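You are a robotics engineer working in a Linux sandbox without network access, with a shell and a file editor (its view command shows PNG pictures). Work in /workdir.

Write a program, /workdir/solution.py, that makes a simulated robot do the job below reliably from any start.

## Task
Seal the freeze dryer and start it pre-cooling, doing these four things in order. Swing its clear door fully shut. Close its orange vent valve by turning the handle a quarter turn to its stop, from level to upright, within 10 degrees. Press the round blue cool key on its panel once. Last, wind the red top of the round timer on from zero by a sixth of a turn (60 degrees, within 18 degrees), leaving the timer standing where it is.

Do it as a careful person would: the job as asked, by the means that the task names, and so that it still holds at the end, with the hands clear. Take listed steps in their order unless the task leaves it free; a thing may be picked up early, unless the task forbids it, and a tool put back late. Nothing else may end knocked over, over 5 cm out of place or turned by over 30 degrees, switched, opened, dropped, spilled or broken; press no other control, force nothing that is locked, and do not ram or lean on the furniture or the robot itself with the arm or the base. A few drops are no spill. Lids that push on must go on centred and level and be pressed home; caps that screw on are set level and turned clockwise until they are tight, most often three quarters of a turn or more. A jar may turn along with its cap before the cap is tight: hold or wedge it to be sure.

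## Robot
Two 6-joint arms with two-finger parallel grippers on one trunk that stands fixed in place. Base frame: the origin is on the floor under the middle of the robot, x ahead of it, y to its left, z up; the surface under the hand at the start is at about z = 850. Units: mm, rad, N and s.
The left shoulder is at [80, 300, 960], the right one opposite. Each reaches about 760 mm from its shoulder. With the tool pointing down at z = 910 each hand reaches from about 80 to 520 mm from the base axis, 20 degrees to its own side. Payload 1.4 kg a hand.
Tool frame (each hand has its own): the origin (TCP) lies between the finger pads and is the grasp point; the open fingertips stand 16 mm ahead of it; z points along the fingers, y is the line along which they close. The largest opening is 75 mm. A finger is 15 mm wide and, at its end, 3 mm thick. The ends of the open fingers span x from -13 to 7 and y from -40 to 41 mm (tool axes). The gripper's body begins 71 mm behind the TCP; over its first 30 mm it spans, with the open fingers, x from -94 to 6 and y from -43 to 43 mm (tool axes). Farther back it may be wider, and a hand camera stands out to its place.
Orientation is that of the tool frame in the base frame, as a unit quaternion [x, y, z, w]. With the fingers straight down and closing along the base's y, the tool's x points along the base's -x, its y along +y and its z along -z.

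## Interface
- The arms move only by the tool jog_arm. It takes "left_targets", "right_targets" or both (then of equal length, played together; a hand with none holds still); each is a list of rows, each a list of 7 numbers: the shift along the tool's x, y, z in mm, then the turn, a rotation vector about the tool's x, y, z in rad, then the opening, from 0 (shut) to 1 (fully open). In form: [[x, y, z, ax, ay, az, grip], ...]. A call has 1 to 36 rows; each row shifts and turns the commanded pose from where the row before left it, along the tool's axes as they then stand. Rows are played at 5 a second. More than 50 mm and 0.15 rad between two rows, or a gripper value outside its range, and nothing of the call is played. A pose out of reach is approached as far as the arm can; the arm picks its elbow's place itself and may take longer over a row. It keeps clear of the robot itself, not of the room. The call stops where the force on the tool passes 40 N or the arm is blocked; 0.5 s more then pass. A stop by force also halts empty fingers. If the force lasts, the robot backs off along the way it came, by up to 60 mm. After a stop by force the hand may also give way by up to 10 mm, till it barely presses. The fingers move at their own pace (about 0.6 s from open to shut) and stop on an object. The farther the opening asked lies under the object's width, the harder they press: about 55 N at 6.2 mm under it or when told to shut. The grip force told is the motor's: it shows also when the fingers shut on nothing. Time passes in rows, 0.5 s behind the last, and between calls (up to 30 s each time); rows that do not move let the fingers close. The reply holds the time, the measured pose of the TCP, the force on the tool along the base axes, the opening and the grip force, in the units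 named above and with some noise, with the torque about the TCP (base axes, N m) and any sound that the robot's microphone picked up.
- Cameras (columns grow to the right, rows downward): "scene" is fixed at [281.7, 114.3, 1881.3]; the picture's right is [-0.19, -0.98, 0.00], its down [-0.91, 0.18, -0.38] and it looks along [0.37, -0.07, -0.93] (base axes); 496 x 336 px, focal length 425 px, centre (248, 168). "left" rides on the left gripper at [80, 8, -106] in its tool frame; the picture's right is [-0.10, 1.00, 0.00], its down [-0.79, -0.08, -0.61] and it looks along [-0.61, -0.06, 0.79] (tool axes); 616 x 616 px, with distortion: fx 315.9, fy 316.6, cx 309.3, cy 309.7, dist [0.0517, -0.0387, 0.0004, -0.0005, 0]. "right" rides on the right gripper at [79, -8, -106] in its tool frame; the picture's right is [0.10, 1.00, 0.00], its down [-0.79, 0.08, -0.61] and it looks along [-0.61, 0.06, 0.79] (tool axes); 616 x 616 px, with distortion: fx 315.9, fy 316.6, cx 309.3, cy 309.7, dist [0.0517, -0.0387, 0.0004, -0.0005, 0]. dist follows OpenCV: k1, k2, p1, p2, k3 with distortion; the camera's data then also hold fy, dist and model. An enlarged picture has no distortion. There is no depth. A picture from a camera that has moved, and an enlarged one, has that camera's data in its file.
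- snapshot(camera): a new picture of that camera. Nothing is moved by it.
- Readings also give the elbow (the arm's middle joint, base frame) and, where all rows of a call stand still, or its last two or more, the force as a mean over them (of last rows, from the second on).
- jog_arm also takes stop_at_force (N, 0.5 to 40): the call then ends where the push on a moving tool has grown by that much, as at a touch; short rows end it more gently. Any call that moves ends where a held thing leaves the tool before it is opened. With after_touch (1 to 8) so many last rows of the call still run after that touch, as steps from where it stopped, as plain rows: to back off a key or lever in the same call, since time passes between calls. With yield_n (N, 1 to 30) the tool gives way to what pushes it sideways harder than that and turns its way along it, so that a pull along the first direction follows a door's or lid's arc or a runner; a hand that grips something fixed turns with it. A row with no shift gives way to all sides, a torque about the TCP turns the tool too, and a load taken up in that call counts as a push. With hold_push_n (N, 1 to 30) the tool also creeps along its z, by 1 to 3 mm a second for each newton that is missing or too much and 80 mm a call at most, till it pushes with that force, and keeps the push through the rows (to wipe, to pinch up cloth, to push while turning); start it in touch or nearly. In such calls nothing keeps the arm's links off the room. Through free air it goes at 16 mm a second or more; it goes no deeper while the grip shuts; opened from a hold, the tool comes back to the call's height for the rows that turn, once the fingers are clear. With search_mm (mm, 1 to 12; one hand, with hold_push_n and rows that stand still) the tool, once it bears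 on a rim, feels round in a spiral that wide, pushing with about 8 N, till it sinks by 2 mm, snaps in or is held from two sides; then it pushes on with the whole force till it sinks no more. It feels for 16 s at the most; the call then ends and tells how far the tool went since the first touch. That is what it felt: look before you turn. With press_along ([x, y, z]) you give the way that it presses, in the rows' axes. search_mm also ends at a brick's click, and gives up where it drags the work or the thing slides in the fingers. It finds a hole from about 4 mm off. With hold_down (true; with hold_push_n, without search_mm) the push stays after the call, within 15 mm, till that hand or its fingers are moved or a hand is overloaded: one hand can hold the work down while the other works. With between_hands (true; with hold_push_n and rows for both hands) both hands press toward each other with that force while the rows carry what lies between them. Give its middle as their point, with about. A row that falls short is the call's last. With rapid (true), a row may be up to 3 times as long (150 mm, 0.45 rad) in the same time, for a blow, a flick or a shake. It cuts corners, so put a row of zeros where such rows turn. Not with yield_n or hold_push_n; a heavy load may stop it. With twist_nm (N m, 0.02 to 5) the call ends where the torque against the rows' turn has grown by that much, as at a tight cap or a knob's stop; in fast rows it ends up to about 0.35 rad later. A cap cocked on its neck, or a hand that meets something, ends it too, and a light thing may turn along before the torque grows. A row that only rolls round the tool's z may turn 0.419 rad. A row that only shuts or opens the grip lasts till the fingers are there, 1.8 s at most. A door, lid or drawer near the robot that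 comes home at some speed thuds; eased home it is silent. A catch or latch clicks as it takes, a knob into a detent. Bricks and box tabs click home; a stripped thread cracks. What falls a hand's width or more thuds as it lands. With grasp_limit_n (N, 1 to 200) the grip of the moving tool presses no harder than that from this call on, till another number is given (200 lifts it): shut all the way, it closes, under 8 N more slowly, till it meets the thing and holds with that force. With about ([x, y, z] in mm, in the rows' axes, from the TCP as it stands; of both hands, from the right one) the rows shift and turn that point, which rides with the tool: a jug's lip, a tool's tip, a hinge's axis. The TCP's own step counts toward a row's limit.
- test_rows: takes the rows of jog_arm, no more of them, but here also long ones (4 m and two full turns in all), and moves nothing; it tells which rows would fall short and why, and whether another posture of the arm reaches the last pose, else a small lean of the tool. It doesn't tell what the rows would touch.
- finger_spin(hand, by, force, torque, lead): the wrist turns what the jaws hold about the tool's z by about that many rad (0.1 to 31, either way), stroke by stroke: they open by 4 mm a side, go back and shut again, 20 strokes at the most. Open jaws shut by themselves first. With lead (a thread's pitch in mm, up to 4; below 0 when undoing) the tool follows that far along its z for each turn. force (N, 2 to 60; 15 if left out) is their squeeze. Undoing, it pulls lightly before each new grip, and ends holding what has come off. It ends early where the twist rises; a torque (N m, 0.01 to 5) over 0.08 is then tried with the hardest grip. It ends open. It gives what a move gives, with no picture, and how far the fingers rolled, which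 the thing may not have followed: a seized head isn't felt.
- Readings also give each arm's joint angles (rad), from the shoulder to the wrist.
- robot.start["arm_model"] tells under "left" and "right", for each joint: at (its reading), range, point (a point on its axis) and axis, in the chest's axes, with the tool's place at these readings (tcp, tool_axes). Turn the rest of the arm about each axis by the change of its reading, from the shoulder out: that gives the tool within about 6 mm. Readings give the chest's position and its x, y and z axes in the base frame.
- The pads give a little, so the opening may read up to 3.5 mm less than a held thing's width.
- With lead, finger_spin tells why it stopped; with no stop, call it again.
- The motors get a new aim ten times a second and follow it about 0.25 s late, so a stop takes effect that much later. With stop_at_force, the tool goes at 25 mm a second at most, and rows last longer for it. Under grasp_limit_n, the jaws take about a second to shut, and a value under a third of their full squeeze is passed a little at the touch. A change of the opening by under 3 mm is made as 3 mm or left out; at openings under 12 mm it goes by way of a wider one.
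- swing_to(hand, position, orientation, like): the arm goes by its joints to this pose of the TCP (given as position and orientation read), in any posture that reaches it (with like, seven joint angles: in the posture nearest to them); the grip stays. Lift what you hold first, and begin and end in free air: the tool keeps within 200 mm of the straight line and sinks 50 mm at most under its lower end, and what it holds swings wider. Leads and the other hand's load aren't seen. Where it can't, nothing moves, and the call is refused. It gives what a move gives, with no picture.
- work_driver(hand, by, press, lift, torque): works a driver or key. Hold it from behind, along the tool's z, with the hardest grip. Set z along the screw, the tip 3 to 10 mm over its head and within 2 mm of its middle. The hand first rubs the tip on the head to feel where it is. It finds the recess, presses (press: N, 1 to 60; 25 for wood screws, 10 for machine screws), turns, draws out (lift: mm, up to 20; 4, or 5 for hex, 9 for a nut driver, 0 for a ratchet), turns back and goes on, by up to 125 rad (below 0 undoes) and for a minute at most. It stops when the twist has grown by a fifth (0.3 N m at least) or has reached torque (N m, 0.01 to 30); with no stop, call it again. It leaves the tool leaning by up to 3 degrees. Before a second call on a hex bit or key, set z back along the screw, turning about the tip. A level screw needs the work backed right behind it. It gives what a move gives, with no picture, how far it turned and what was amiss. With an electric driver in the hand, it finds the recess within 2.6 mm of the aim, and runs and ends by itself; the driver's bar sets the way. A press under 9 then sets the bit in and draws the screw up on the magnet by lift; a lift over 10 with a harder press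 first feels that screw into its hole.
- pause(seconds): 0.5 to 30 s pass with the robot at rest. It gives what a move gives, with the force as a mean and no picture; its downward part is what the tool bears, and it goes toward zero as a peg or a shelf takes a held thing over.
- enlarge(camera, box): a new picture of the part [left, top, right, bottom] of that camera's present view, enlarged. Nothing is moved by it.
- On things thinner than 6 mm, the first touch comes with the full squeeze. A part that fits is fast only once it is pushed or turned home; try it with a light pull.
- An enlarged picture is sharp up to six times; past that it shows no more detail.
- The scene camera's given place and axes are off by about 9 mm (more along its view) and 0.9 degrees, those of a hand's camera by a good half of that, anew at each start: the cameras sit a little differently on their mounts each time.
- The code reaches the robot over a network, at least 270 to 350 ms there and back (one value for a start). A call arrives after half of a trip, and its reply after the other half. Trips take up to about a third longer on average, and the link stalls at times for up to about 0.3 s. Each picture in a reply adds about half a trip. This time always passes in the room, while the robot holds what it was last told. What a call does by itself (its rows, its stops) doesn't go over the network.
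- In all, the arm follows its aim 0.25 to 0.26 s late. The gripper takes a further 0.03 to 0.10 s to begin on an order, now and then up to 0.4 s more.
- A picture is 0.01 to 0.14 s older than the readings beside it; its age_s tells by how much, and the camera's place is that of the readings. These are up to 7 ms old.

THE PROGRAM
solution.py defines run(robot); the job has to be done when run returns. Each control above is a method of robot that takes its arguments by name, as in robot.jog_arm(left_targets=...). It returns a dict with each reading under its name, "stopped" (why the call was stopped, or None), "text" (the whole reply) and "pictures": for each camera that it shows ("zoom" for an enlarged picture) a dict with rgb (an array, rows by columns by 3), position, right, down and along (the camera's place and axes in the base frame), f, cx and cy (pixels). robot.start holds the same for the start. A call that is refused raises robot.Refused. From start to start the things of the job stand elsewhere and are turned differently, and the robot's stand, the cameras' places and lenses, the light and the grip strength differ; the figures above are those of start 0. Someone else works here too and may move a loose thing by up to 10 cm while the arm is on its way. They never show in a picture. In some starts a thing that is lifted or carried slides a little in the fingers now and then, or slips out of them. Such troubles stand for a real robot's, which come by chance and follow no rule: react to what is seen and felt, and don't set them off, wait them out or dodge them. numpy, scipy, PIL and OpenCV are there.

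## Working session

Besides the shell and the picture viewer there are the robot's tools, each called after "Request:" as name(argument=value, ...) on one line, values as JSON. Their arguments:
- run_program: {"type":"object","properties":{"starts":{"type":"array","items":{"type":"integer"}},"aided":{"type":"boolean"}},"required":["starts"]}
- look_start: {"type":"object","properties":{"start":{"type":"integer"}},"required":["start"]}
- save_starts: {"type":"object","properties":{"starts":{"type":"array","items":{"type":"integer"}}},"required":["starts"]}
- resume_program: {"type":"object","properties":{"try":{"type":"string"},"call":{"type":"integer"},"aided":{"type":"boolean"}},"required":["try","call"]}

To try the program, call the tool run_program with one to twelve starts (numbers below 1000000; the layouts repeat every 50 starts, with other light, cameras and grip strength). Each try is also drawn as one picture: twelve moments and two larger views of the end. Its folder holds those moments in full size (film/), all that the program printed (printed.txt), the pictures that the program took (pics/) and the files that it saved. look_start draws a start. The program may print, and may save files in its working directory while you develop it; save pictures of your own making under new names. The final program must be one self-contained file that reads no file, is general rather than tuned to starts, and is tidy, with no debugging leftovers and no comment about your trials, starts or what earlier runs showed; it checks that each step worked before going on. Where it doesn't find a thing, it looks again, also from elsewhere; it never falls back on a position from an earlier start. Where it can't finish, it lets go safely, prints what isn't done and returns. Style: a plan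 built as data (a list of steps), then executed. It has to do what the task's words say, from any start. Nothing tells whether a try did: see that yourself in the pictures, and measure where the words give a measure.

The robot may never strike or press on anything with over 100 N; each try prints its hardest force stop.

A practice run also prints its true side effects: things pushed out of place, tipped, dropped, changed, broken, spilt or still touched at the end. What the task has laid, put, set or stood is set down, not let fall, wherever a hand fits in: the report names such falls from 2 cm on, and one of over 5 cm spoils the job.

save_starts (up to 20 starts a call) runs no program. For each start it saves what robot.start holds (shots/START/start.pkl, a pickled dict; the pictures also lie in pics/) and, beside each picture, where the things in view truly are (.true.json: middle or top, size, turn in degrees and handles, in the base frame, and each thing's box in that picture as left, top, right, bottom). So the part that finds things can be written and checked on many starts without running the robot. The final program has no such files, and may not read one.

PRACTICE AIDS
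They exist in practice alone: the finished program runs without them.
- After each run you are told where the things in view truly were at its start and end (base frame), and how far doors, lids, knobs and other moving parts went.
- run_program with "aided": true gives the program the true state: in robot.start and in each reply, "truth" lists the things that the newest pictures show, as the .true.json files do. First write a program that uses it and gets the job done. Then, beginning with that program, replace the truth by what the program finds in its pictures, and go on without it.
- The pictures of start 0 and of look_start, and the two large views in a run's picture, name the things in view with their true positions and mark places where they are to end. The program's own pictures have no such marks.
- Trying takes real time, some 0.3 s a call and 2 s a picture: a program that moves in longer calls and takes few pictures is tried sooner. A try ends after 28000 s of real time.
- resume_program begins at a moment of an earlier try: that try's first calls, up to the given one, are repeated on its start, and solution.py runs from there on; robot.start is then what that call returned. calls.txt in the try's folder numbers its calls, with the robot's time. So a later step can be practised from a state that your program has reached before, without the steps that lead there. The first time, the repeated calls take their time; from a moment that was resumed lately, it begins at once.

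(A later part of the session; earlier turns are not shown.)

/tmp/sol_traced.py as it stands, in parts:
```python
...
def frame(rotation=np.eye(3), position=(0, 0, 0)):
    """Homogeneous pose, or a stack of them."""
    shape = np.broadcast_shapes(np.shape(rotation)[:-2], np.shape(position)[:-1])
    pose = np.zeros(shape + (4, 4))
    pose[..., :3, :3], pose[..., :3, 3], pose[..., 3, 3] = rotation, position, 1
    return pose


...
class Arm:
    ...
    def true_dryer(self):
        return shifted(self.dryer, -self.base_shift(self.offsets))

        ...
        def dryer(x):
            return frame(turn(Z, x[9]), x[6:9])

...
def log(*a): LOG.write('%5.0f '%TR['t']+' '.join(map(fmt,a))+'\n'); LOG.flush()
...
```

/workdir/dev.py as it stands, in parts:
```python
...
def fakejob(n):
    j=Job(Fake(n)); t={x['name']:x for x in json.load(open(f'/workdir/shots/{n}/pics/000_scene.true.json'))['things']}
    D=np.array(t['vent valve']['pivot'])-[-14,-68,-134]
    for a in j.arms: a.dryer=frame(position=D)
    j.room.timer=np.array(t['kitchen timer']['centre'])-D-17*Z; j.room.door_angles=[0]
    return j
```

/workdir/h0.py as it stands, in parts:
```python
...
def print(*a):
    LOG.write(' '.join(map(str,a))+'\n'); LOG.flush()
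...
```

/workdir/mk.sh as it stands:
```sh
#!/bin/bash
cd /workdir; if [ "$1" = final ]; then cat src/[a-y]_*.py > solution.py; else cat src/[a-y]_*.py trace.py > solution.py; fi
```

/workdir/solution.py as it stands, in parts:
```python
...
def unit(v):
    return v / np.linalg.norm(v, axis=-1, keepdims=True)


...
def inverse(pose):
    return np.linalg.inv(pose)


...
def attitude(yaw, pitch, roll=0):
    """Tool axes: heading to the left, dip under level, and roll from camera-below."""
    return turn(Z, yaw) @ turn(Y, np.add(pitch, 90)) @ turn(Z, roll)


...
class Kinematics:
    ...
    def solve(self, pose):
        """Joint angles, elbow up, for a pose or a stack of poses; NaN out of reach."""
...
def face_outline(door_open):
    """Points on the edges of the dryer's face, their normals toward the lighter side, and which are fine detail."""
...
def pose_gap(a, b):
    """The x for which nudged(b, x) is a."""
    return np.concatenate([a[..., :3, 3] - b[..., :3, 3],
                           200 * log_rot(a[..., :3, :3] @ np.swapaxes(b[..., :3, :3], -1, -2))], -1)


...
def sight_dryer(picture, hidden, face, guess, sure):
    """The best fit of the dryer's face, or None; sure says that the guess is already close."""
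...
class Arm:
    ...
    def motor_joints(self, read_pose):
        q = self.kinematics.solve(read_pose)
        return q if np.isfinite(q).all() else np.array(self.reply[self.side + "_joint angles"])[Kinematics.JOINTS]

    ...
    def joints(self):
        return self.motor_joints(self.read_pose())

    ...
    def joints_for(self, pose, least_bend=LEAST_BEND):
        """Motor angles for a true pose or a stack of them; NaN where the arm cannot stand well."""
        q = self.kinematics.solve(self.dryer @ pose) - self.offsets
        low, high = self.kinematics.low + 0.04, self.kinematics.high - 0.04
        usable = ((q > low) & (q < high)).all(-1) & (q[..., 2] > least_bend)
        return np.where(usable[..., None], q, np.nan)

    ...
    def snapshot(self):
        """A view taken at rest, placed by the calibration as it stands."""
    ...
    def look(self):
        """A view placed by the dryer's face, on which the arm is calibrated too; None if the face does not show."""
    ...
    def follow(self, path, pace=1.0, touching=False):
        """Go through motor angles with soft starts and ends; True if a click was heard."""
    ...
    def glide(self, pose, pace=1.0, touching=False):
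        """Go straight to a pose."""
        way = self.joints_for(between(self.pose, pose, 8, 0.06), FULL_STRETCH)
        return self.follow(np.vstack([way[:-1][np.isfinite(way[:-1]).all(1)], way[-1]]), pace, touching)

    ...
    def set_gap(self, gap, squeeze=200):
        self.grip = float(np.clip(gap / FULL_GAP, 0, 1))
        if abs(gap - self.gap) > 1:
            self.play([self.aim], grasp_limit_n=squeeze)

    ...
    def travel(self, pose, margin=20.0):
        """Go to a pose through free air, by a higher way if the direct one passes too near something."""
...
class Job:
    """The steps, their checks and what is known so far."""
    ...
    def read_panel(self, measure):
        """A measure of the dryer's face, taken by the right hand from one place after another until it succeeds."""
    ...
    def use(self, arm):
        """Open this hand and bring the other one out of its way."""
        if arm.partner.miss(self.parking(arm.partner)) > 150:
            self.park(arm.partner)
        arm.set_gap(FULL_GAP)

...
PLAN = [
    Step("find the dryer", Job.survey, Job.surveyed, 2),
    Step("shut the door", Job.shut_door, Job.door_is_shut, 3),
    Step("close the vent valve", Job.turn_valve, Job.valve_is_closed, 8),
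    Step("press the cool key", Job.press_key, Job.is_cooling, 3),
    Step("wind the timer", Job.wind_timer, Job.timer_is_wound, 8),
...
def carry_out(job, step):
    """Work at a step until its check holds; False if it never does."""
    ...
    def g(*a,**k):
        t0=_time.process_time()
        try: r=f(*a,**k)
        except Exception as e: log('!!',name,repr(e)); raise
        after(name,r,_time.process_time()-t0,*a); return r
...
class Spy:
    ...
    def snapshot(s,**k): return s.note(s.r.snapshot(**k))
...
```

```bash
cd /workdir; ./mk.sh; for d in $(ls -d runs/040*); do echo $d; cut -c1-230 $d/res.txt; done
```

```text
runs/040_start0
D [ 800.  -32. 1062.] eff [ 786.8  -32.9 1058.6] true [ 801.9  -32.5 1062.4]
-134.5 b0.921 aim b0.924 nominal b of read 0.774 of seen 0.782 read [-134.   -75.9    0.4] gap [-1.1 -0.4  0.  -0.2 -0.1  0. ] hits 175 F[-6.1  6.2 -1.3] elbow [239.9, 138.0, 1103.2] [0.733, 0.997, 0.0, 0.92, -0.59, 2.115, -0.113]
-131.5 b0.910 aim b0.899 nominal b of read 0.760 of seen 0.766 read [-131.9  -75.5   -1.6] gap [-2.2 -2.1 -0.4 -0.1 -0.3  0.2] hits 172 F[-4.2  2.7  0.2] elbow [241.0, 139.1, 1102.0] [0.728, 1.002, 0.0, 0.908, -0.574, 2.107, -0.11
-128.5 b0.877 aim b0.872 nominal b of read 0.716 of seen 0.727 read [-128.1  -74.3    0.7] gap [-2.3 -2.2 -0.1 -0.  -0.5 -0.5] hits 173 F[-7.6  5.1 -0.1] elbow [242.9, 137.9, 1099.1] [0.723, 1.016, 0.0, 0.878, -0.564, 2.103, -0.11
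-125.5 b0.861 aim b0.844 nominal b of read 0.695 of seen 0.707 read [-126.2  -74.7    0.7] gap [-2.5 -2.1 -0.4  0.  -0.3 -0.1] hits 175 F[-6.4  5.6  0.3] elbow [245.0, 137.9, 1097.0] [0.721, 1.028, 0.0, 0.859, -0.559, 2.103, -0.11
-122.5 b0.835 aim b0.815 nominal b of read 0.659 of seen 0.680 read [-122.4  -73.8   -0.4] gap [-2.8 -1.9 -0.2  0.2 -0.3 -0.5] hits 179 F[-6.9  5.5 -1.1] elbow [246.9, 137.0, 1092.9] [0.716, 1.044, 0.0, 0.834, -0.55, 2.1, -0.11]
-119.5 b0.798 aim b0.784 nominal b of read 0.603 of seen 0.643 read [-119.5  -74.5   -0.4] gap [-3.2 -1.6 -0.5  0.1 -0.4 -0.8] hits 176 F[-7.1  4.7 -0.6] elbow [248.9, 136.1, 1089.1] [0.714, 1.059, 0.0, 0.803, -0.536, 2.096, -0.11
-116.5 b0.766 aim b0.752 nominal b of read 0.552 of seen 0.578 read [-116.8  -75.1   -1. ] gap [-2.8 -1.9 -0.5 -0.2 -0.3  0.1] hits 176 F[-8.1  6.7 -0.8] elbow [251.0, 134.9, 1083.9] [0.712, 1.08, 0.0, 0.766, -0.518, 2.094, -0.11]
-113.5 b0.731 aim b0.717 nominal b of read 0.488 of seen 0.544 read [-113.3  -74.4   -0.3] gap [-3.2 -1.2 -0.4 -0.1 -0.3 -0.5] hits 174 F[-7.7  5.5 -0.9] elbow [254.1, 134.9, 1081.0] [0.707, 1.096, 0.0, 0.731, -0.497, 2.089, -0.10
-110.5 b0.689 aim b0.679 nominal b of read 0.386 of seen 0.486 read [-109.8  -74.4   -0.2] gap [-3.6 -1.  -0.7  0.  -0.5 -0.4] hits 174 F[-8.4  5.7 -1.1] elbow [256.2, 133.8, 1076.1] [0.702, 1.114, 0.0, 0.689, -0.468, 2.08, -0.101
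-107.5 b0.620 aim b0.638 nominal b of read nan of seen 0.365 read [-105.5  -74.7    0.9] gap [-4.4 -0.7 -0.8 -0.1 -0.4 -0.4] hits 167 F[-8.2  5.6 -0.7] elbow [260.1, 131.9, 1067.9] [0.698, 1.152, 0.0, 0.618, -0.44, 2.082, -0.105]
-104.5 b0.587 aim b0.594 nominal b of read nan of seen 0.288 read [-104.3  -75.7   -0. ] gap [-4.8  0.  -0.8  0.  -0.3 -0.4] hits 169 F[-8.4  6.2  0.4] elbow [261.1, 131.1, 1064.0] [0.698, 1.168, 0.0, 0.588, -0.426, 2.082, -0.105]
-101.5 b0.519 aim b0.540 nominal b of read nan of seen nan read [-101.   -76.    -2.2] gap [-6.3  1.  -1.6 -0.1 -0.3 -0.9] hits 164 F[-0.5 -0.6  1. ] elbow [263.8, 129.1, 1054.8] [0.696, 1.204, 0.0, 0.52, -0.387, 2.082, -0.105]
-98.5 b0.490 aim b0.477 nominal b of read nan of seen nan read [-97.6 -74.5   0.3] gap [-7.6  2.1 -1.8  0.1 -0.4 -0.1] hits 159 F[-9.2  7.5 -0.8] elbow [266.9, 130.1, 1051.0] [0.689, 1.22, 0.0, 0.483, -0.372, 2.068, -0.105]
-95.5 b0.396 aim b0.391 nominal b of read nan of seen 0.444 read [-93.9 -74.8  -8.4] gap [-11.5   5.5  -2.5  -0.2   0.6  -0.9] hits 151 F[ 1.9 -2.1  0.5] elbow [271.0, 127.1, 1037.9] [0.686, 1.272, 0.0, 0.4, -0.328, 2.07, -0.105]
-130.5 b0.890 aim b0.898 nominal b of read 0.734 of seen 0.761 read [-130.   -75.8   -1.7] gap [-0.5  1.3 -2.2 -0.  -0.1 -0.1] hits 174 F[ 5.7 -5.  -0.1] elbow [242.0, 138.0, 1099.9] [0.726, 1.014, 0.0, 0.89, -0.571, 2.11, -0.105]
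-140.5 b0.979 aim b0.981 nominal b of read 0.847 of seen 0.854 read [-139.1  -74.3   -2.2] gap [ 0.   0.7 -1.9  0.2  0.3  0.4] hits 177 F[ 6.2 -4.9  0. ] elbow [235.9, 141.0, 1110.0] [0.735, 0.969, 0.0, 0.977, -0.613, 2.117, -0.10
runs/040_start20
runs/040_start28
D [ 800.   18. 1062.] eff [ 788.3   24.  1060.5] true [ 807.2   21.4 1060.8]
-95.5 b0.935 aim b0.920 nominal b of read 0.787 of seen 0.780 read [-96.  -74.6   0.5] gap [ 0.3  0.  -1.1  0.1  0.1  1.1] hits 134 F[-7.1  5.6 -1.2] elbow [257.0, 161.1, 1105.0] [0.613, 0.991, 0.0, 0.935, -0.595, 1.974, -0.162]
-92.5 b0.907 aim b0.893 nominal b of read 0.750 of seen 0.753 read [-93.  -75.7  -0.2] gap [-1.  -1.  -1.   0.3  0.4  0.4] hits 127 F[-3.6  2.2 -0.3] elbow [258.8, 160.9, 1101.1] [0.611, 1.007, 0.0, 0.908, -0.583, 1.967, -0.155]
-89.5 b0.888 aim b0.864 nominal b of read 0.725 of seen 0.710 read [-90.6 -74.8   0. ] gap [-1.5 -3.2 -0.9  0.2  0.2  1.2] hits 141 F[-7.8  4.5 -0.2] elbow [261.0, 159.9, 1099.0] [0.607, 1.018, 0.0, 0.887, -0.572, 1.965, -0.155]
-86.5 b0.858 aim b0.834 nominal b of read 0.684 of seen 0.682 read [-87.9 -75.    0.4] gap [-1.8 -2.8 -1.1  0.2  0.3  0.4] hits 140 F[-7.9  5.2 -0.2] elbow [263.0, 160.1, 1095.9] [0.606, 1.031, 0.0, 0.86, -0.56, 1.963, -0.155]
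-83.5 b0.816 aim b0.802 nominal b of read 0.622 of seen 0.623 read [-83.5 -74.8  -0.5] gap [-2.2 -2.9 -1.2  0.5  0.3  0.7] hits 142 F[-7.7  5.  -1.1] elbow [266.1, 159.1, 1089.8] [0.6, 1.056, 0.0, 0.819, -0.541, 1.96, -0.155]
-80.5 b0.792 aim b0.768 nominal b of read 0.585 of seen 0.585 read [-81.5 -74.6   0.3] gap [-2.1 -2.9 -1.1  0.5  0.2  0.8] hits 129 F[-7.3  4.8 -0.1] elbow [267.0, 157.9, 1088.1] [0.599, 1.066, 0.0, 0.792, -0.527, 1.958, -0.155]
-77.5 b0.749 aim b0.732 nominal b of read 0.509 of seen 0.517 read [-77.8 -74.4   0.5] gap [-2.4 -2.7 -1.   0.4  0.6  0.6] hits 130 F[-8.5  5.3 -0.3] elbow [270.1, 158.0, 1083.0] [0.593, 1.086, 0.0, 0.749, -0.496, 1.951, -0.145]
-74.5 b0.720 aim b0.693 nominal b of read 0.447 of seen 0.483 read [-75.9 -75.3   1.3] gap [-2.7 -2.3 -1.3  0.2  0.6  0.2] hits 135 F[-6.7  4.3 -1.4] elbow [271.8, 157.1, 1079.0] [0.593, 1.103, 0.0, 0.719, -0.492, 1.951, -0.147]
-71.5 b0.684 aim b0.651 nominal b of read 0.337 of seen 0.458 read [-72.6 -74.5  -0.2] gap [-3.5 -1.6 -1.2  0.  -0.2 -0.5] hits 124 F[-8.7  5.1 -0.3] elbow [274.0, 157.1, 1074.8] [0.59, 1.122, 0.0, 0.689, -0.482, 1.95, -0.148]
-68.5 b0.626 aim b0.604 nominal b of read nan of seen 0.361 read [-69.5 -74.9   0.1] gap [-4.5 -1.  -1.5 -0.1  0.4 -0.5] hits 120 F[-8.7  4.3 -0.9] elbow [277.0, 155.0, 1068.0] [0.588, 1.15, 0.0, 0.628, -0.443, 1.948, -0.154]
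-65.5 b0.572 aim b0.551 nominal b of read nan of seen nan read [-65.7 -74.7  -0.8] gap [-5.7 -0.2 -2.   0.1  0.5 -0.2] hits 112 F[-4.3  2.3 -0.2] elbow [281.0, 154.9, 1060.0] [0.583, 1.182, 0.0, 0.567, -0.41, 1.937, -0.148]
-62.5 b0.516 aim b0.487 nominal b of read nan of seen nan read [-63.  -74.6  -0.7] gap [-7.9  0.8 -2.4  0.1  0.2  0.1] hits 127 F[-11.1   6.4  -1.2] elbow [282.8, 154.0, 1054.0] [0.579, 1.206, 0.0, 0.52, -0.387, 1.936, -0.148]
-59.5 b0.473 aim b0.402 nominal b of read nan of seen 0.407 read [-59.6 -75.9 -27.7] gap [-11.6   2.7  -3.3   0.3   0.8   2.1] hits 98 F[-17.1  10.8  -3.4] elbow [287.1, 152.0, 1041.1] [0.578, 1.26, 0.0, 0.466, -0.333, 1.936, -0.1
-91.5 b0.911 aim b0.899 nominal b of read 0.755 of seen 0.755 read [-92.3 -74.8  -5.2] gap [ 0.1  0.3 -2.8  0.5  1.   1.1] hits 137 F[ 7.9 -4.6 -0.3] elbow [260.1, 161.0, 1099.8] [0.609, 1.011, 0.0, 0.911, -0.578, 1.967, -0.154]
-101.5 b0.988 aim b0.989 nominal b of read 0.853 of seen 0.847 read [-102.6  -76.1   -5. ] gap [ 0.4  0.  -2.5  0.4  0.7  1.3] hits 138 F[ 7.1 -4.8 -1.1] elbow [253.2, 161.0, 1109.0] [0.623, 0.969, 0.0, 0.988, -0.614, 1.984, -0.15
```

```bash
cd /workdir; cat > q25.py <<'EOF'
exec(open('dev.py').read())
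import re
E=[]
for f in sorted(glob.glob('runs/03[567]_*/log.txt'),key=lambda f:int(f.split('start')[1].split('/')[0])):
    n=int(f.split('start')[1].split('/')[0])%50
    j=fakejob(n); D=j.left.dryer[:3,3].copy(); L=open(f).read().split('key_touch')[0].split('\n'); row=[]
    for a in j.arms:
        l=[l for l in L if ' look v' in l and f' {a.side[0]} ' in l and 'NONE' not in l][-1]
        De,o=[np.array(x.split(),float) for x in re.findall(r'\[([^\]]*)\]',l)[1:3]]
        a.dryer=frame(position=De); a.offsets=np.radians(o); row+=[De-D,a.true_dryer[:3,3]-D]
    print(f[5:17],D[:2],'L eff',row[0][:2].round(0),'true',row[1].round(0),'R eff',row[2][:2].round(0),'true',row[3].round(0)); E.append(row)
E=np.array(E); print(E.mean(0),E.std(0),((E[:,1]+E[:,3])/2).std(0))
EOF
python3 q25.py
```

```text
037_start0/l [800. -32.] L eff [-22.  -6.] true [-6. -3. -0.] R eff [28. -3.] true [1. 2. 0.]
035_start1/l [750. -32.] L eff [-1.  3.] true [-2.  5.  1.] R eff [22. -4.] true [ 4. -3.  2.]
035_start2/l [750. -82.] L eff [-6. -0.] true [0. 3. 1.] R eff [1. 7.] true [2. 2. 2.]
035_start3/l [750. -32.] L eff [17. 21.] true [ 9. 18.  0.] R eff [10. -8.] true [ 6. -3.  1.]
036_start4/l [750. -32.] L eff [ 1. 13.] true [ 4.  9. -0.] R eff [10.  7.] true [ 0.  1. -1.]
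036_start5/l [750.  68.] L eff [-12. -13.] true [ -4. -14.   0.] R eff [11. -2.] true [3. 3. 1.]
036_start6/l [750. -32.] L eff [-11.  10.] true [ 5. 10.  0.] R eff [1. 3.] true [1. 2. 1.]
036_start7/l [750. -32.] L eff [-2. 11.] true [2. 6. 0.] R eff [-14.  10.] true [-1.  4. -1.]
036_start8/l [750. -32.] L eff [2. 7.] true [-0.  3.  0.] R eff [12.  2.] true [ 0.  2. -0.]
035_start9/l [750.  18.] L eff [-18.   8.] true [-1.  6.  1.] R eff [5. 3.] true [2. 3. 1.]
036_start10/ [750. -32.] L eff [-15.  -3.] true [-7. -2.  0.] R eff [12.  2.] true [ 3. -1.  2.]
035_start11/ [800. -32.] L eff [12.  9.] true [5. 9. 0.] R eff [-14.   4.] true [2. 4. 1.]
036_start11/ [800. -32.] L eff [12. 10.] true [ 5.  9. -0.] R eff [-13.   3.] true [2. 4. 1.]
036_start12/ [800. -32.] L eff [ 4. 15.] true [ 5. 11.  0.] R eff [ 2. -1.] true [ 3. -1.  1.]
035_start13/ [800. -32.] L eff [ 1. 11.] true [ 6. 11.  0.] R eff [6. 4.] true [3. 1. 2.]
035_start14/ [750. -32.] L eff [ 6. -6.] true [-7. -4.  0.] R eff [ 4. -6.] true [ 5. -3.  1.]
035_start15/ [750. -32.] L eff [2. 4.] true [ 3.  6. -0.] R eff [-3.  1.] true [ 4.  1. -0.]
036_start16/ [750. -82.] L eff [-2. -5.] true [-4. -2.  0.] R eff [ 0. -1.] true [ 3.  2. -1.]
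036_start17/ [800. -32.] L eff [ -8. -10.] true [-8. -4.  0.] R eff [11.  3.] true [3. 3. 2.]
036_start18/ [750.  68.] L eff [-8. -2.] true [-4. -4.  1.] R eff [-4. -1.] true [3. 4. 2.]
036_start19/ [750. -32.] L eff [-8. -3.] true [-5. -7.  1.] R eff [-13.  -7.] true [ 5. -2. -1.]
037_start20/ [800. -32.] L eff [14.  3.] true [-2.  7.  0.] R eff [-16.   3.] true [3. 0. 1.]
037_start21/ [750.  18.] L eff [-0. -9.] true [-8. -5.  0.] R eff [11. 15.] true [-4.  8.  0.]
037_start22/ [750. -82.] L eff [-14.   3.] true [-1. -1.  0.] R eff [0. 0.] true [2. 2. 0.]
037_start23/ [750.  18.] L eff [11.  8.] true [2. 5. 0.] R eff [-19.  10.] true [-2.  7. -0.]
037_start24/ [750. -82.] L eff [ 9. -1.] true [1. 3. 0.] R eff [  5. -11.] true [ 3. -2.  2.]
037_start25/ [750. -32.] L eff [ 1. -4.] true [-6. -4. -0.] R eff [28.  2.] true [ 3. -1.  2.]
037_start26/ [750.  18.] L eff [-11.  -7.] true [-6. -6.  0.] R eff [14. -0.] true [ 2.  2. -0.]
037_start27/ [750. -32.] L eff [-3. -9.] true [-6. -5.  1.] R eff [-15.  -2.] true [ 5. -1. -0.]
037_start28/ [800.  18.] L eff [-32. -27.] true [-10. -21.   1.] R eff [14.  8.] true [-0.  4.  1.]
037_start29/ [750.  18.] L eff [6. 4.] true [3. 9. 1.] R eff [17. -7.] true [ 4. -1.  1.]
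[[-2.43  1.08  0.92]
 [-1.21  1.46  0.29]
 [ 3.68  1.12  1.25]
 [ 2.24  1.39  0.71]] [[11.11  9.66  1.19]
 [ 4.99  8.01  0.28]
 [12.48  5.62  2.3 ]
 [ 2.03  2.66  1.  ]] [2.81 3.96 0.53]
```

```bash
cd /workdir; sed -n '/shut the door/,$p' runs/037_start0/log.txt | grep -v spot_timer | cut -c1-170 | head -64
```

```text
   81 == shut the door True ()
   87 travel r [-170.6 -110.9  -21.3] F [1.  0.4 0.9] gap 75.0 bend 1.20  err [-0.6 -0.9 -1.3 -0.2  1.7 -0.3]
   87 look v05 r 221 0.94 moved [ 0.  -0.1 -1.9 -0.5 -0.9  0.3] D [ 830.4  -35.9 1061.4] [ 0.   0.1 -0.3 -6.4  1.  -3.5]
   87 valve_angle 1.0 
   94 travel r [-223.3    6.1  -44.1] F [-2.4 -1.3 -0.4] gap 75.0 bend 0.78  err [ 1.3 -0.1  2.3  0.4 -0.9 -0.4]
   94 valve_stroke (17.9 (16 8 -90 0) 32.7) 3.9s
  107 travel r [ -84.6  -86.2 -123.4] F [-0.6  0.5  1.6] gap 29.0 bend 1.26  err [ 1.  -1.   2.9  0.2 -0.4 -0.8]
  107 look v07 r 112 0.76 moved [ 0.9  2.5  2.2 -0.6  2.3 -0.5] D [ 830.3  -38.6 1063.3] [ 0.   0.1 -1.1 -5.3  1.3 -3.4]
  115 settle r [ -63.7  -79.5 -128.9] F [-6.2 -2.4  1.1] gap 29.0 bend 1.09  err [ 0.  -0.6  0.7  0.2 -0.4 -0.1]
  120 settle r [ -42.7  -73.1 -131.7] F [-7.4 -1.4  1.8] gap 29.0 bend 0.84  err [ 0.1 -0.3  0.9  0.  -0.6 -0.3]
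  122 grip r [ -42.3  -73.1 -131.9] F [-7.5 -1.9  1.1] gap 15.0 bend 0.84 
  127 follow r [ -41.4  -72.3 -132.8] F [-2.1  0.8 -2.9] gap 15.4 bend 0.77 
  134 back_off r [ -84.2  -85.  -134.9] F [ 7.1  1.6 -2.7] gap 29.3 bend 1.24 
  139 travel r [-169.5 -110.8  -23.8] F [-2.1 -0.7 -2.5] gap 75.0 bend 1.22  err [ 0.5 -0.8 -3.8  0.2  1.1  0.1]
  139 look v08 r 219 0.91 moved [-0.1  1.4 -2.6 -0.1 -1.2  1.1] D [ 831.   -39.9 1064.4] [-0.   0.  -1.  -5.5  1.3 -3.4]
  139 valve_angle 32.0 
  139 valve_stroke (17.4 (10 14 0 0) 96.0) 3.3s
  151 travel r [ -87.3  -74.8 -120.4] F [-5.9 -2.8  1.2] gap 61.0 bend 1.12  err [ 0.3  1.7  1.6 -0.4 -0.6  0.8]
  151 look v09 r 95 0.84 moved [-3.  -0.3  0.9 -1.2  0.3 -2. ] D [ 831.   -37.5 1060.7] [ 0.   0.2 -0.6 -6.   1.1 -3.6]
  158 settle r [ -66.5  -72.4 -127.5] F [-13.1  -3.8   0.2] gap 61.0 bend 0.90  err [-0.9  0.2  0.   0.8  0.8 -0.1]
  166 settle r [ -43.7  -69.6 -131.9] F [ 2.   0.6 -0.3] gap 61.0 bend 0.55  err [ 0.9 -0.7  1.   0.4 -1.1  0.1]
  171 grip r [ -43.   -69.1 -129.9] F [5.8 0.7 0.3] gap 0.0 bend 0.52 
  179 back_off r [ -84.6  -77.5 -124.6] F [ 9.   1.6 -1.1] gap 61.4 bend 1.09 
  185 travel r [-170.2 -110.1  -21.4] F [5.6 1.2 1. ] gap 75.0 bend 1.21  err [-0.2 -0.1 -1.4  0.5 -0.   0.1]
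  185 look v10 r 221 0.94 moved [ 1.4 -0.7 -2.7  0.5 -1.2 -0.1] D [ 830.3  -37.6 1062.8] [ 0.   0.1 -0.7 -5.9  1.1 -3.5]
  185 valve_angle 32.0 
  185 valve_stroke (15.3 (16 12 -90 13) 96.0) 3.4s
  197 travel r [ -84.2  -73.  -113.9] F [-3.4 -2.8  2.3] gap 29.0 bend 1.14  err [-0.   0.4  2.9  0.7 -0.9  0.8]
  197 look v11 r 143 0.79 moved [-0.2 -3.8  2.6 -1.2  3.1  1. ] D [ 829.2  -35.1 1059.2] [-0.   0.3 -0.5 -5.9  0.8 -3.6]
  204 settle r [ -63.7  -65.9 -121.9] F [-4.8 -2.2  0.4] gap 29.0 bend 0.93  err [-1.1  1.3 -0.2  0.1 -0.   1.1]
  210 settle r [ -42.6  -61.1 -128.1] F [3.7 1.9 0.1] gap 29.0 bend 0.60  err [-0.7  0.1 -1.8 -0.6  0.8 -0.2]
  216 grip r [ -40.9  -62.8 -124.1] F [-2.5 -1.4  1.4] gap 10.6 bend 0.59 
  222 follow r [ -42.5  -71.1 -111.1] F [-4.8 -1.  -0.8] gap 0.0 bend 0.51 
  230 back_off r [ -84.6  -84.7 -102.8] F [ 8.   2.1 -0.8] gap 29.0 bend 1.11 
  235 travel r [-172.  -111.9  -24. ] F [ 3.2  0.7 -1.2] gap 75.0 bend 1.23  err [-2.  -1.9 -4.  -0.3  2.5 -0.8]
  235 look v12 r 219 0.94 moved [ 0.1  1.  -3.2  0.4 -2.  -0.5] D [ 829.7  -36.4 1061.9] [-0.   0.1 -0.6 -5.8  1.  -3.6]
  235 valve_angle 32.0 
  235 valve_stroke (15.3 (16 12 -90 13) 96.0) 3.3s
  247 travel r [ -82.8  -71.3 -114.1] F [-7.1 -2.4  1.6] gap 29.4 bend 1.12  err [ 1.4  2.   2.7  1.5 -0.5  0.1]
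  247 look v13 r 140 0.78 moved [-0.7 -3.2  2.3 -1.   2.8  0.8] D [ 829.1  -34.7 1058.5] [-0.   0.3 -0.5 -5.9  0.7 -3.6]
  254 settle r [ -62.5  -66.7 -120.4] F [-7.5 -2.9  0.7] gap 29.4 bend 0.91  err [ 0.1  0.5  1.2 -0.7  0.5  0.3]
  259 settle r [ -41.6  -60.  -124.4] F [2.  0.2 2.3] gap 29.4 bend 0.57  err [ 0.3  1.2  1.9 -0.5  0.2 -0.4]
  265 grip r [ -40.   -62.3 -120.4] F [-2.2 -1.   2.3] gap 5.6 bend 0.56 
  273 back_off r [ -81.5  -72.  -110.1] F [ 5.7  1.5 -0.7] gap 28.6 bend 1.12 
  278 travel r [-171.6 -108.7  -20.4] F [-0.6  0.2 -2.8] gap 75.0 bend 1.21  err [-1.6  1.3 -0.4 -0.2  1.8  0.1]
  278 look v14 r 223 0.90 moved [-0.6  3.  -3.5  0.1 -2.1  0.2] D [ 829.4  -35.9 1061.2] [ 0.   0.1 -0.6 -5.8  0.8 -3.6]
  278 valve_angle 33.0 
  278 valve_stroke (18.1 (10 12 -90 0) 48.8) 3.3s
  291 travel r [ -86.5  -78.1 -120.5] F [-6.8 -3.1  0.8] gap 29.0 bend 1.13  err [-0.4  1.   3.1 -0.8 -1.   0.3]
  291 look v15 r 133 0.84 moved [-0.3 -2.8  1.7 -0.5  1.6  0.1] D [ 828.6  -34.2 1059.3] [-0.   0.2 -0.4 -6.   0.6 -3.7]
  299 settle r [ -63.6  -74.1 -127.4] F [-4.7  0.6  0.4] gap 29.0 bend 0.90  err [ 0.4  1.1  1.   0.1 -0.3 -0.5]
  304 settle r [ -42.   -71.7 -134.2] F [5.6 2.5 1.3] gap 29.0 bend 0.55  err [ 0.7 -0.3 -1.2 -0.1  1.1 -0.9]
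  307 grip r [ -41.   -77.2 -129.6] F [-0.8 -0.3 -0.6] gap 0.0 bend 0.57 
  315 back_off r [ -86.5  -82.  -125.2] F [ 6.8  2.2 -1.2] gap 29.0 bend 1.14 
  320 travel r [-169.2 -110.   -23.8] F [ 3.2  1.1 -1. ] gap 75.0 bend 1.21  err [ 0.8  0.  -3.8 -0.5  1.1 -0.2]
  320 look v16 r 222 0.92 moved [-0.4  2.7 -2.8 -0.1 -1.7  0.6] D [ 828.9  -35.3 1060.9] [-0.   0.1 -0.5 -5.9  0.7 -3.7]
  320 valve_angle 35.0 
  320 valve_stroke (13.4 (4 6 -90 13) 50.2) 3.3s
  333 travel r [ -88.1  -62.3 -122. ] F [-5.8 -3.   1.6] gap 29.0 bend 1.09  err [ 0.7  0.6 -0.2  0.7  0.5 -0.3]
  333 look v17 r 151 0.86 moved [-0.8 -4.   2.2 -0.4  1.7  0.6] D [ 828.2  -33.8 1058.1] [ 0.   0.1 -0.1 -6.2  0.5 -3.7]
  341 settle r [ -65.8  -62.3 -124.1] F [-5.4 -1.7  0.8] gap 29.0 bend 0.87  err [ 0.2 -1.   0.1  0.  -0.1 -0.8]
  347 settle r [ -43.4  -59.6 -147.3] F [10.9  5.5 -3. ] gap 29.0 bend 0.42  err [  0.7   0.1 -20.8  -2.7   6.1  -0.5]
  354 back_off r [ -91.9  -65.1 -150.7] F [-0.  -1.  -3.6] gap 29.0 bend 1.11 
  360 travel r [-170.2 -109.5  -19.7] F [-1.6  0.  -1.9] gap 75.0 bend 1.23  err [-0.2  0.5  0.3 -0.3 -1.1 -0.6]
```

```bash
cd /workdir; cat > probe2.py <<'EOF'

def run(robot):
    robot=Spy(robot); job=Job(robot); out=open('res.txt','w')
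    carry_out(job,PLAN[0]); carry_out(job,PLAN[1]); job.read_panel(valve_angle)
    D=frame(position=np.array(TR['T']['vent valve']['pivot'])-[-14,-68,-134])
    arm=job.right; job.use(arm); k=arm.kinematics; arm.set_gap(0)
    out.write(f"D {D[:3,3]} eff {arm.dryer[:3,3]} true {arm.true_dryer[:3,3]} {np.degrees(arm.offsets)}\n")
    for yaw in range(20,-50,-2):
        R=attitude(yaw,-8); y=-10
        if not np.isfinite(arm.joints_for(frame(R,(-45,y,30)),0.37)).all(): break
    xs=np.arange(-200,-40,0.5); P=frame(R,np.c_[xs,np.full_like(xs,y),0*xs+30])
    b=arm.joints_for(P,0)[:,2]; x0=xs[np.nanargmin(np.abs(b-1.1))]
    arm.travel(frame(R,(x0-20,y,30))); arm.look()
    arm.glide(frame(R,(x0,y,30)),0.4); arm.look()
    out.write(f"yaw {yaw} eff {arm.dryer[:3,3]} true {arm.true_dryer[:3,3]} {np.degrees(arm.offsets)}\n")
    for bb in [1.0,.9,.8,.72,.65,.6,.55,.5,.45,.4,.7,1.0]:
        x=xs[np.nanargmin(np.abs(b-bb))]
        pose=frame(R,(x,y,30)); q=arm.joints_for(pose,0.36)
        if not np.isfinite(q).all() or x>-30: continue
        try: arm.follow(q[None],0.4,touching=True)
        except Unfinished as e: out.write(str(e)+'\n')
        v=arm.snapshot(); s=sight_dryer(v.picture,v.hidden,face_outline(False),v.camera,True)
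        if s is None: continue
        P=s.camera@inverse(arm.mount); r=arm.reply; g=pose_gap(P,arm.pose); u=unit((P[:3,3]-arm.shoulder)*(1,1,0))
        out.write(f"b{arm.joints[2]:.3f} aim {arm.motor_joints(arm.aim)[2]:.3f} nominal read {k.solve(D@arm.pose)[2]:.3f} seen {k.solve(D@P)[2]:.3f} read {arm.pose[:3,3]} radial {g[:3]@u:.1f} tang {g[:3]@np.cross(Z,u):.1f} z {g[2]:.1f} rot {g[3:]} hits {s.hits} F{arm.force}\n"); out.flush()
EOF
./mk.sh; cat probe2.py >> solution.py
```

```text
(no output)
```

Request:
run_program(starts=[0,12,20], aided=true)

```text
start 0: the program ran to its end; ended at 161 s after 72 calls; force stops 0; side effects: none; picture: runs/041_start0/film.png
truly, at the start (base frame, mm): freeze dryer door middle [700.0, 179.0, 1030.0], turned to 40.0 degrees (shut 0.0, open 115.0); vent valve middle [775.0, -100.0, 928.0], turned to 90.0 degrees (shut 0.0, open 90.0); cool key middle [796.0, -32.0, 1062.0], slid to -0.0 (shut 0.0, open 2.0); dial middle [657.0, 19.0, 898.0], turned to 0.0 degrees (shut 0.0, open 355.0); kitchen timer middle [657.0, 19.0, 867.0], turned -146.0 degrees; left cupboard door middle [429.0, 264.0, 460.0], turned to 0.0 degrees (shut 0.0, open 108.0)
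truly, at the end (base frame, mm): freeze dryer door middle [786.0, 148.0, 1030.0], turned to 0.0 degrees (shut 0.0, open 115.0); vent valve middle [775.0, -100.0, 928.0], turned to 90.0 degrees (shut 0.0, open 90.0); cool key middle [796.0, -32.0, 1062.0], slid to -0.0 (shut 0.0, open 2.0); dial middle [657.0, 19.0, 898.0], turned to 0.0 degrees (shut 0.0, open 355.0); vacuum key middle [796.0, -94.0, 1062.0], slid to -0.0 (shut 0.0, open 2.0); freeze dryer power switch middle [793.0, -20.0, 920.0], turned to -11.0 degrees (shut 11.0, open -11.0); kitchen timer middle [657.0, 19.0, 867.0], turned -146.0 degrees; empty glass vial middle [930.0, -236.0, 874.0], turned -90.0 degrees; empty glass vial middle [930.0, -270.0, 874.0], turned -90.0 degrees; empty glass vial middle [970.0, -236.0, 874.0], turned -90.0 degrees; empty vial tray middle [950.0, -270.0, 861.0], turned -90.0 degrees; empty glass vial middle [930.0, -304.0, 874.0], turned -90.0 degrees; empty glass vial middle [970.0, -270.0, 874.0], turned -90.0 degrees; empty glass vial middle [970.0, -304.0, 874.0], turned -90.0 degrees
truly, parts that move: freeze dryer door turns from 0 (shut) to 115 (open) degrees: 40 at the start, 0 to 40 on the way, 0 at the end; vent valve turns from 0 (shut) to 90 (open) degrees: 90 at the start, 90 to 90 on the way, 90 at the end; cool key slides from 0 (shut) to 2 (open) mm: -0 at the start, -0 to -0 on the way, -0 at the end; dial turns from 0 (shut) to 355 (open) degrees: 0 at the start, 0 to 0 on the way, 0 at the end; left cupboard door turns from 0 (shut) to 108 (open) degrees: 0 at the start, 0 to 0 on the way, 0 at the end; vacuum key slides from 0 (shut) to 2 (open) mm: -0 at the start, -0 to -0 on the way, -0 at the end; freeze dryer power switch turns from 11 (shut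) to -11 (open) degrees: -11 at the start, -11 to -11 on the way, -11 at the end; fourth manifold knob turns from 0 (shut) to 180 (open) degrees: 0 at the start, 0 to 0 on the way, 0 at the end

start 12: the program ran to its end; ended at 159 s after 69 calls; force stops 0; side effects: none; picture: runs/041_start12/film.png
truly, at the start (base frame, mm): freeze dryer door middle [700.0, 179.0, 1030.0], turned to 40.0 degrees (shut 0.0, open 115.0); vent valve middle [775.0, -100.0, 928.0], turned to 90.0 degrees (shut 0.0, open 90.0); cool key middle [796.0, -32.0, 1062.0], slid to -0.0 (shut 0.0, open 2.0); dial middle [542.0, -46.0, 898.0], turned to 0.0 degrees (shut 0.0, open 355.0); kitchen timer middle [542.0, -46.0, 867.0], turned 58.0 degrees; left cupboard door middle [429.0, 264.0, 460.0], turned to 0.0 degrees (shut 0.0, open 108.0); right cupboard door middle [429.0, -164.0, 460.0], turned to 0.0 degrees (shut 0.0, open 108.0)
truly, at the end (base frame, mm): freeze dryer door middle [786.0, 148.0, 1030.0], turned to 0.0 degrees (shut 0.0, open 115.0); vent valve middle [775.0, -100.0, 928.0], turned to 90.0 degrees (shut 0.0, open 90.0); cool key middle [796.0, -32.0, 1062.0], slid to -0.0 (shut 0.0, open 2.0); dial middle [542.0, -46.0, 898.0], turned to 0.0 degrees (shut 0.0, open 355.0); vacuum key middle [796.0, -94.0, 1062.0], slid to -0.0 (shut 0.0, open 2.0); freeze dryer power switch middle [793.0, -20.0, 920.0], turned to -11.0 degrees (shut 11.0, open -11.0); kitchen timer middle [542.0, -46.0, 867.0], turned 58.0 degrees; empty glass vial middle [930.0, -236.0, 874.0], turned -90.0 degrees; empty glass vial middle [930.0, -270.0, 874.0], turned -90.0 degrees; empty glass vial middle [970.0, -236.0, 874.0], turned -90.0 degrees; empty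 vial tray middle [950.0, -270.0, 861.0], turned -90.0 degrees; empty glass vial middle [930.0, -304.0, 874.0], turned -90.0 degrees; empty glass vial middle [970.0, -270.0, 874.0], turned -90.0 degrees; empty glass vial middle [970.0, -304.0, 874.0], turned -90.0 degrees
truly, parts that move: freeze dryer door turns from 0 (shut) to 115 (open) degrees: 40 at the start, 0 to 40 on the way, 0 at the end; vent valve turns from 0 (shut) to 90 (open) degrees: 90 at the start, 90 to 90 on the way, 90 at the end; cool key slides from 0 (shut) to 2 (open) mm: -0 at the start, -0 to -0 on the way, -0 at the end; dial turns from 0 (shut) to 355 (open) degrees: 0 at the start, 0 to 0 on the way, 0 at the end; left cupboard door turns from 0 (shut) to 108 (open) degrees: 0 at the start, 0 to 0 on the way, 0 at the end; right cupboard door turns from 0 (shut) to 108 (open) degrees: 0 at the start, 0 to 0 on the way, 0 at the end; vacuum key slides from 0 (shut) to 2 (open) mm: -0 at the start, -0 to -0 on the way, -0 at the end; freeze dryer power switch turns from 11 (shut) to -11 (open) degrees: -11 at the start, -11 to -11 on the way, -11 at the end

start 20: the program ran to its end; ended at 158 s after 69 calls; force stops 1, the hardest at 40 N; side effects: none; picture: runs/041_start20/film.png
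truly, at the start (base frame, mm): freeze dryer door middle [700.0, 179.0, 1030.0], turned to 40.0 degrees (shut 0.0, open 115.0); vent valve middle [775.0, -100.0, 928.0], turned to 90.0 degrees (shut 0.0, open 90.0); cool key middle [796.0, -32.0, 1062.0], slid to -0.0 (shut 0.0, open 2.0); dial middle [498.0, -24.0, 898.0], turned to 0.0 degrees (shut 0.0, open 355.0); kitchen timer middle [498.0, -24.0, 867.0], turned 14.0 degrees; left cupboard door middle [429.0, 264.0, 460.0], turned to 0.0 degrees (shut 0.0, open 108.0); right cupboard door middle [429.0, -164.0, 460.0], turned to 0.0 degrees (shut 0.0, open 108.0)
truly, at the end (base frame, mm): freeze dryer door middle [786.0, 148.0, 1030.0], turned to 0.0 degrees (shut 0.0, open 115.0); vent valve middle [775.0, -100.0, 928.0], turned to 90.0 degrees (shut 0.0, open 90.0); cool key middle [796.0, -32.0, 1062.0], slid to -0.0 (shut 0.0, open 2.0); dial middle [498.0, -24.0, 898.0], turned to 0.0 degrees (shut 0.0, open 355.0); vacuum key middle [796.0, -94.0, 1062.0], slid to -0.0 (shut 0.0, open 2.0); freeze dryer power switch middle [793.0, -20.0, 920.0], turned to -11.0 degrees (shut 11.0, open -11.0); kitchen timer middle [498.0, -24.0, 867.0], turned 14.0 degrees; empty glass vial middle [930.0, -236.0, 874.0], turned -90.0 degrees; empty glass vial middle [930.0, -270.0, 874.0], turned -90.0 degrees; empty glass vial middle [970.0, -236.0, 874.0], turned -90.0 degrees; empty vial tray middle [950.0, -270.0, 861.0], turned -90.0 degrees; empty glass vial middle [930.0, -304.0, 874.0], turned -90.0 degrees; empty glass vial middle [970.0, -270.0, 874.0], turned -90.0 degrees; empty glass vial middle [970.0, -304.0, 874.0], turned -90.0 degrees; fourth manifold knob middle [810.0, -90.0, 1528.0], turned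 to 0.0 degrees (shut 0.0, open 180.0); third manifold knob middle [810.0, 17.0, 1528.0], turned to 0.0 degrees (shut 0.0, open 180.0)
truly, parts that move: freeze dryer door turns from 0 (shut) to 115 (open) degrees: 40 at the start, 0 to 40 on the way, 0 at the end; vent valve turns from 0 (shut) to 90 (open) degrees: 90 at the start, 90 to 90 on the way, 90 at the end; cool key slides from 0 (shut) to 2 (open) mm: -0 at the start, -0 to -0 on the way, -0 at the end; dial turns from 0 (shut) to 355 (open) degrees: 0 at the start, 0 to 0 on the way, 0 at the end; left cupboard door turns from 0 (shut) to 108 (open) degrees: 0 at the start, 0 to 0 on the way, 0 at the end; right cupboard door turns from 0 (shut) to 108 (open) degrees: 0 at the start, 0 to 0 on the way, 0 at the end; vacuum key slides from 0 (shut) to 2 (open) mm: -0 at the start, -0 to -0 on the way, -0 at the end; freeze dryer power switch turns from 11 (shut) to -11 (open) degrees: -11 at the start, -11 to -11 on the way, -11 at the end
```

```bash
cd /workdir; ./mk.sh; for d in $(ls -d runs/041*); do echo $d; cut -c1-230 $d/res.txt; done
```

```text
runs/041_start0
D [ 800.  -32. 1062.] eff [ 831.2  -37.1 1061. ] true [ 802.5  -31.2 1064. ] [-0.   0.2 -0.3 -6.5  1.2 -3.4]
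yaw 20 eff [ 832.   -39.1 1059. ] true [ 803.   -32.8 1062.7] [ 0.   0.5 -0.6 -6.2  1.3 -3.4]
b1.018 aim 1.007 nominal read 1.237 seen 1.242 read [-95.7  -9.3  31.5] radial -0.8 tang 1.1 z -0.5 rot [-0.7  0.3  1. ] hits 155 F[-7.5 -2.  -0.4]
b0.907 aim 0.907 nominal read 1.154 seen 1.166 read [-84.7  -9.   31.8] radial -1.3 tang 1.1 z -0.7 rot [-1.1 -0.5  1.3] hits 150 F[-7.5 -1.9 -1.2]
b0.825 aim 0.809 nominal read 1.096 seen 1.120 read [-77.8  -8.9  31.6] radial -2.1 tang 1.0 z -1.3 rot [-0.9 -0.7  1.5] hits 142 F[-7.8 -1.9 -0.7]
b0.733 aim 0.728 nominal read 1.038 seen 1.075 read [-70.4 -10.6  32.6] radial -3.3 tang 1.1 z -1.8 rot [-0.9 -0.6  1.4] hits 139 F[-6.5 -2.7 -0.6]
b0.654 aim 0.656 nominal read 0.992 seen 1.048 read [-65.9  -9.4  32.4] radial -5.1 tang 1.1 z -2.2 rot [-0.9 -0.2  0.9] hits 141 F[-5.8 -0.9 -0.2]
b0.620 aim 0.611 nominal read 0.974 seen 1.040 read [-63.9  -9.6  32.6] radial -5.9 tang 0.9 z -2.7 rot [-1.1 -0.   1.3] hits 137 F[-2.9 -0.6  0.7]
b0.576 aim 0.558 nominal read 0.954 seen 1.051 read [-61.1  -9.1  27.8] radial -8.7 tang 1.0 z -3.3 rot [-0.9 -0.6  0.8] hits 134 F[-7. -2. -1.]
b0.479 aim 0.509 nominal read 0.916 seen 1.059 read [-57.1  -9.4  24. ] radial -12.5 tang 1.1 z -4.8 rot [-1.2 -0.8  0.7] hits 132 F[6.  2.5 1.7]
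b0.457 aim 0.471 nominal read 0.909 seen 1.081 read [-55.9 -10.   26.4] radial -15.3 tang 1.2 z -5.8 rot [-1.2 -0.8  1. ] hits 132 F[7.1 1.7 0.8]
b0.433 aim 0.431 nominal read 0.902 seen 1.102 read [-54.7  -9.6  24.8] radial -18.0 tang 0.8 z -6.5 rot [-1.2 -0.6  1.3] hits 129 F[7.9 2.8 0.5]
b0.738 aim 0.725 nominal read 1.039 seen 1.079 read [-72.6 -12.2  46.3] radial -3.7 tang -2.0 z -1.7 rot [-0.9 -0.4  0.6] hits 144 F[-14.   -5.1  -2.6]
b1.014 aim 1.020 nominal read 1.234 seen 1.232 read [-94.6  -9.1  26.4] radial 0.4 tang -1.8 z -1.2 rot [-1.3  0.2  0.5] hits 164 F[6.4 1.6 0. ]
runs/041_start12
D [ 800.  -32. 1062.] eff [ 801.6  -29.4 1061.9] true [ 802.5  -30.1 1063.5] [-0.   0.3 -0.   0.1 -0.1  0.5]
yaw -2 eff [ 803.1  -32.  1059.1] true [ 803.3  -32.2 1062.2] [-0.   0.8 -0.3  0.2  0.   0.4]
b1.002 aim 0.997 nominal read 1.017 seen 1.020 read [-87.5  -9.2  32.1] radial 1.1 tang 1.1 z -1.9 rot [-0.8 -1.   1.4] hits 155 F[-6.6 -3.5 -0.8]
b0.907 aim 0.898 nominal read 0.925 seen 0.924 read [-76.9  -9.9  31.6] radial 1.3 tang 1.2 z -1.9 rot [-0.9 -1.2  0.9] hits 148 F[-7.8 -3.8 -0.4]
b0.809 aim 0.793 nominal read 0.831 seen 0.825 read [-68.3  -9.4  32. ] radial 1.9 tang 1.1 z -2.0 rot [-1.  -1.5  1. ] hits 147 F[-9.1 -3.1 -1.5]
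b0.723 aim 0.716 nominal read 0.750 seen 0.743 read [-61.7 -10.   32.2] radial 1.8 tang 1.0 z -1.9 rot [-1.1 -1.   1.4] hits 140 F[-7.  -3.  -1.2]
b0.655 aim 0.648 nominal read 0.686 seen 0.671 read [-57.1  -9.9  32.3] radial 2.2 tang 1.3 z -2.1 rot [-0.7 -1.5  0.8] hits 131 F[-8.3 -3.7 -0.3]
b0.575 aim 0.596 nominal read 0.614 seen 0.599 read [-52.9  -9.5  32.6] radial 2.1 tang 1.3 z -2.1 rot [-0.8 -1.2  1. ] hits 129 F[0.9 1.7 1.4]
b0.560 aim 0.547 nominal read 0.601 seen 0.573 read [-51.5  -9.9  32.6] radial 2.4 tang 1.5 z -1.8 rot [-0.8 -1.4  0.6] hits 127 F[-8.3 -3.6 -2. ]
b0.510 aim 0.499 nominal read 0.558 seen 0.538 read [-49.7 -10.2  32.5] radial 2.2 tang 1.3 z -1.9 rot [-0.7 -1.5  1. ] hits 130 F[-7.1 -4.1 -0.8]
b0.439 aim 0.441 nominal read 0.502 seen 0.479 read [-47.7  -9.8  32.3] radial 2.2 tang 1.3 z -2.0 rot [-0.6 -1.6  1.1] hits 121 F[-6.1 -3.2  0. ]
b0.323 aim 0.384 nominal read 0.434 seen 0.412 read [-45.4  -9.9  32.8] radial 1.9 tang 1.6 z -2.2 rot [-0.6 -1.8  0.8] hits 125 F[-4.  -1.8  0.2]
b0.690 aim 0.710 nominal read 0.719 seen 0.711 read [-57.2 -10.2  24.7] radial 2.3 tang -2.4 z -3.3 rot [-1.  -1.3  0.4] hits 132 F[8.5 4.8 0.2]
b0.993 aim 1.013 nominal read 1.008 seen 1.014 read [-85.8  -9.1  25.8] radial 1.6 tang -2.2 z -3.5 rot [-1.1 -1.1  1.1] hits 156 F[7.  3.1 0.6]
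runs/041_start20
D [ 800.  -32. 1062.] eff [ 784.   -25.5 1065.4] true [ 802.3  -28.9 1062.9] [-0.   0.2  0.1  4.2 -1.3 -0.6]
yaw -10 eff [ 785.5  -29.5 1064.9] true [ 803.1  -32.  1062.5] [-0.   0.4 -0.2  4.4 -1.  -0.5]
b0.993 aim 0.984 nominal read 0.894 seen 0.906 read [-89.6 -10.   30.6] radial -1.4 tang 1.4 z 0.5 rot [-0.   0.2  0.3] hits 133 F[-5.8 -4.2 -0.9]
b0.900 aim 0.883 nominal read 0.783 seen 0.800 read [-79.3 -10.2  30. ] radial -1.4 tang 1.5 z 0.4 rot [0.2 0.2 0.5] hits 136 F[-8.2 -3.6 -1.1]
b0.791 aim 0.781 nominal read 0.642 seen 0.674 read [-69.2 -10.4  30. ] radial -1.6 tang 1.4 z 0.1 rot [0.3 0.2 0.9] hits 125 F[-6.3 -2.7 -1.4]
b0.701 aim 0.706 nominal read 0.505 seen 0.563 read [-62.8 -10.   30.8] radial -2.3 tang 1.3 z 0.0 rot [0.1 0.1 0.5] hits 129 F[-8.9 -5.3 -1.5]
b0.658 aim 0.632 nominal read 0.416 seen 0.502 read [-58.3 -10.1  30.3] radial -2.4 tang 1.1 z -0.2 rot [ 0.1 -0.   0.3] hits 129 F[-8.4 -4.  -1.6]
b0.591 aim 0.580 nominal read nan seen 0.429 read [-55.2  -9.7  31.5] radial -3.6 tang 0.9 z -0.3 rot [0.1 0.1 0.4] hits 124 F[-8.2 -4.8 -1.3]
b0.532 aim 0.530 nominal read nan seen 0.404 read [-52.3 -10.5  29.8] radial -5.2 tang 0.9 z -1.0 rot [ 0.3 -0.2  0.7] hits 124 F[-9.5 -5.3 -1.2]
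b0.474 aim 0.469 nominal read nan seen 0.451 read [-50.2  -9.8  30.5] radial -8.4 tang 0.2 z -1.7 rot [0.2 0.1 0.4] hits 119 F[-7.9 -5.  -0.9]
b0.429 aim 0.424 nominal read nan seen 0.526 read [-48.9 -10.1  32.1] radial -11.8 tang -0.2 z -2.4 rot [0.4 0.3 0.6] hits 121 F[-9.  -4.9 -1.8]
the right arm was stopped: stopped in row 5 (right hand): the force on the tool passed its limit at 40 N (the readings are from after the stop); the commanded pose is now the measured one
b0.700 aim 0.701 nominal read 0.503 seen 0.562 read [-62.4 -12.6  35.5] radial -1.8 tang -2.7 z -1.9 rot [ 0.   0.3 -0.4] hits 128 F[5.7 3.6 0.5]
b0.999 aim 1.000 nominal read 0.901 seen 0.912 read [-90.7 -11.6  37.9] radial -1.0 tang -2.1 z -1.1 rot [ 0.2  0.6 -0.8] hits 143 F[ 5.2  2.4 -0.7]
```

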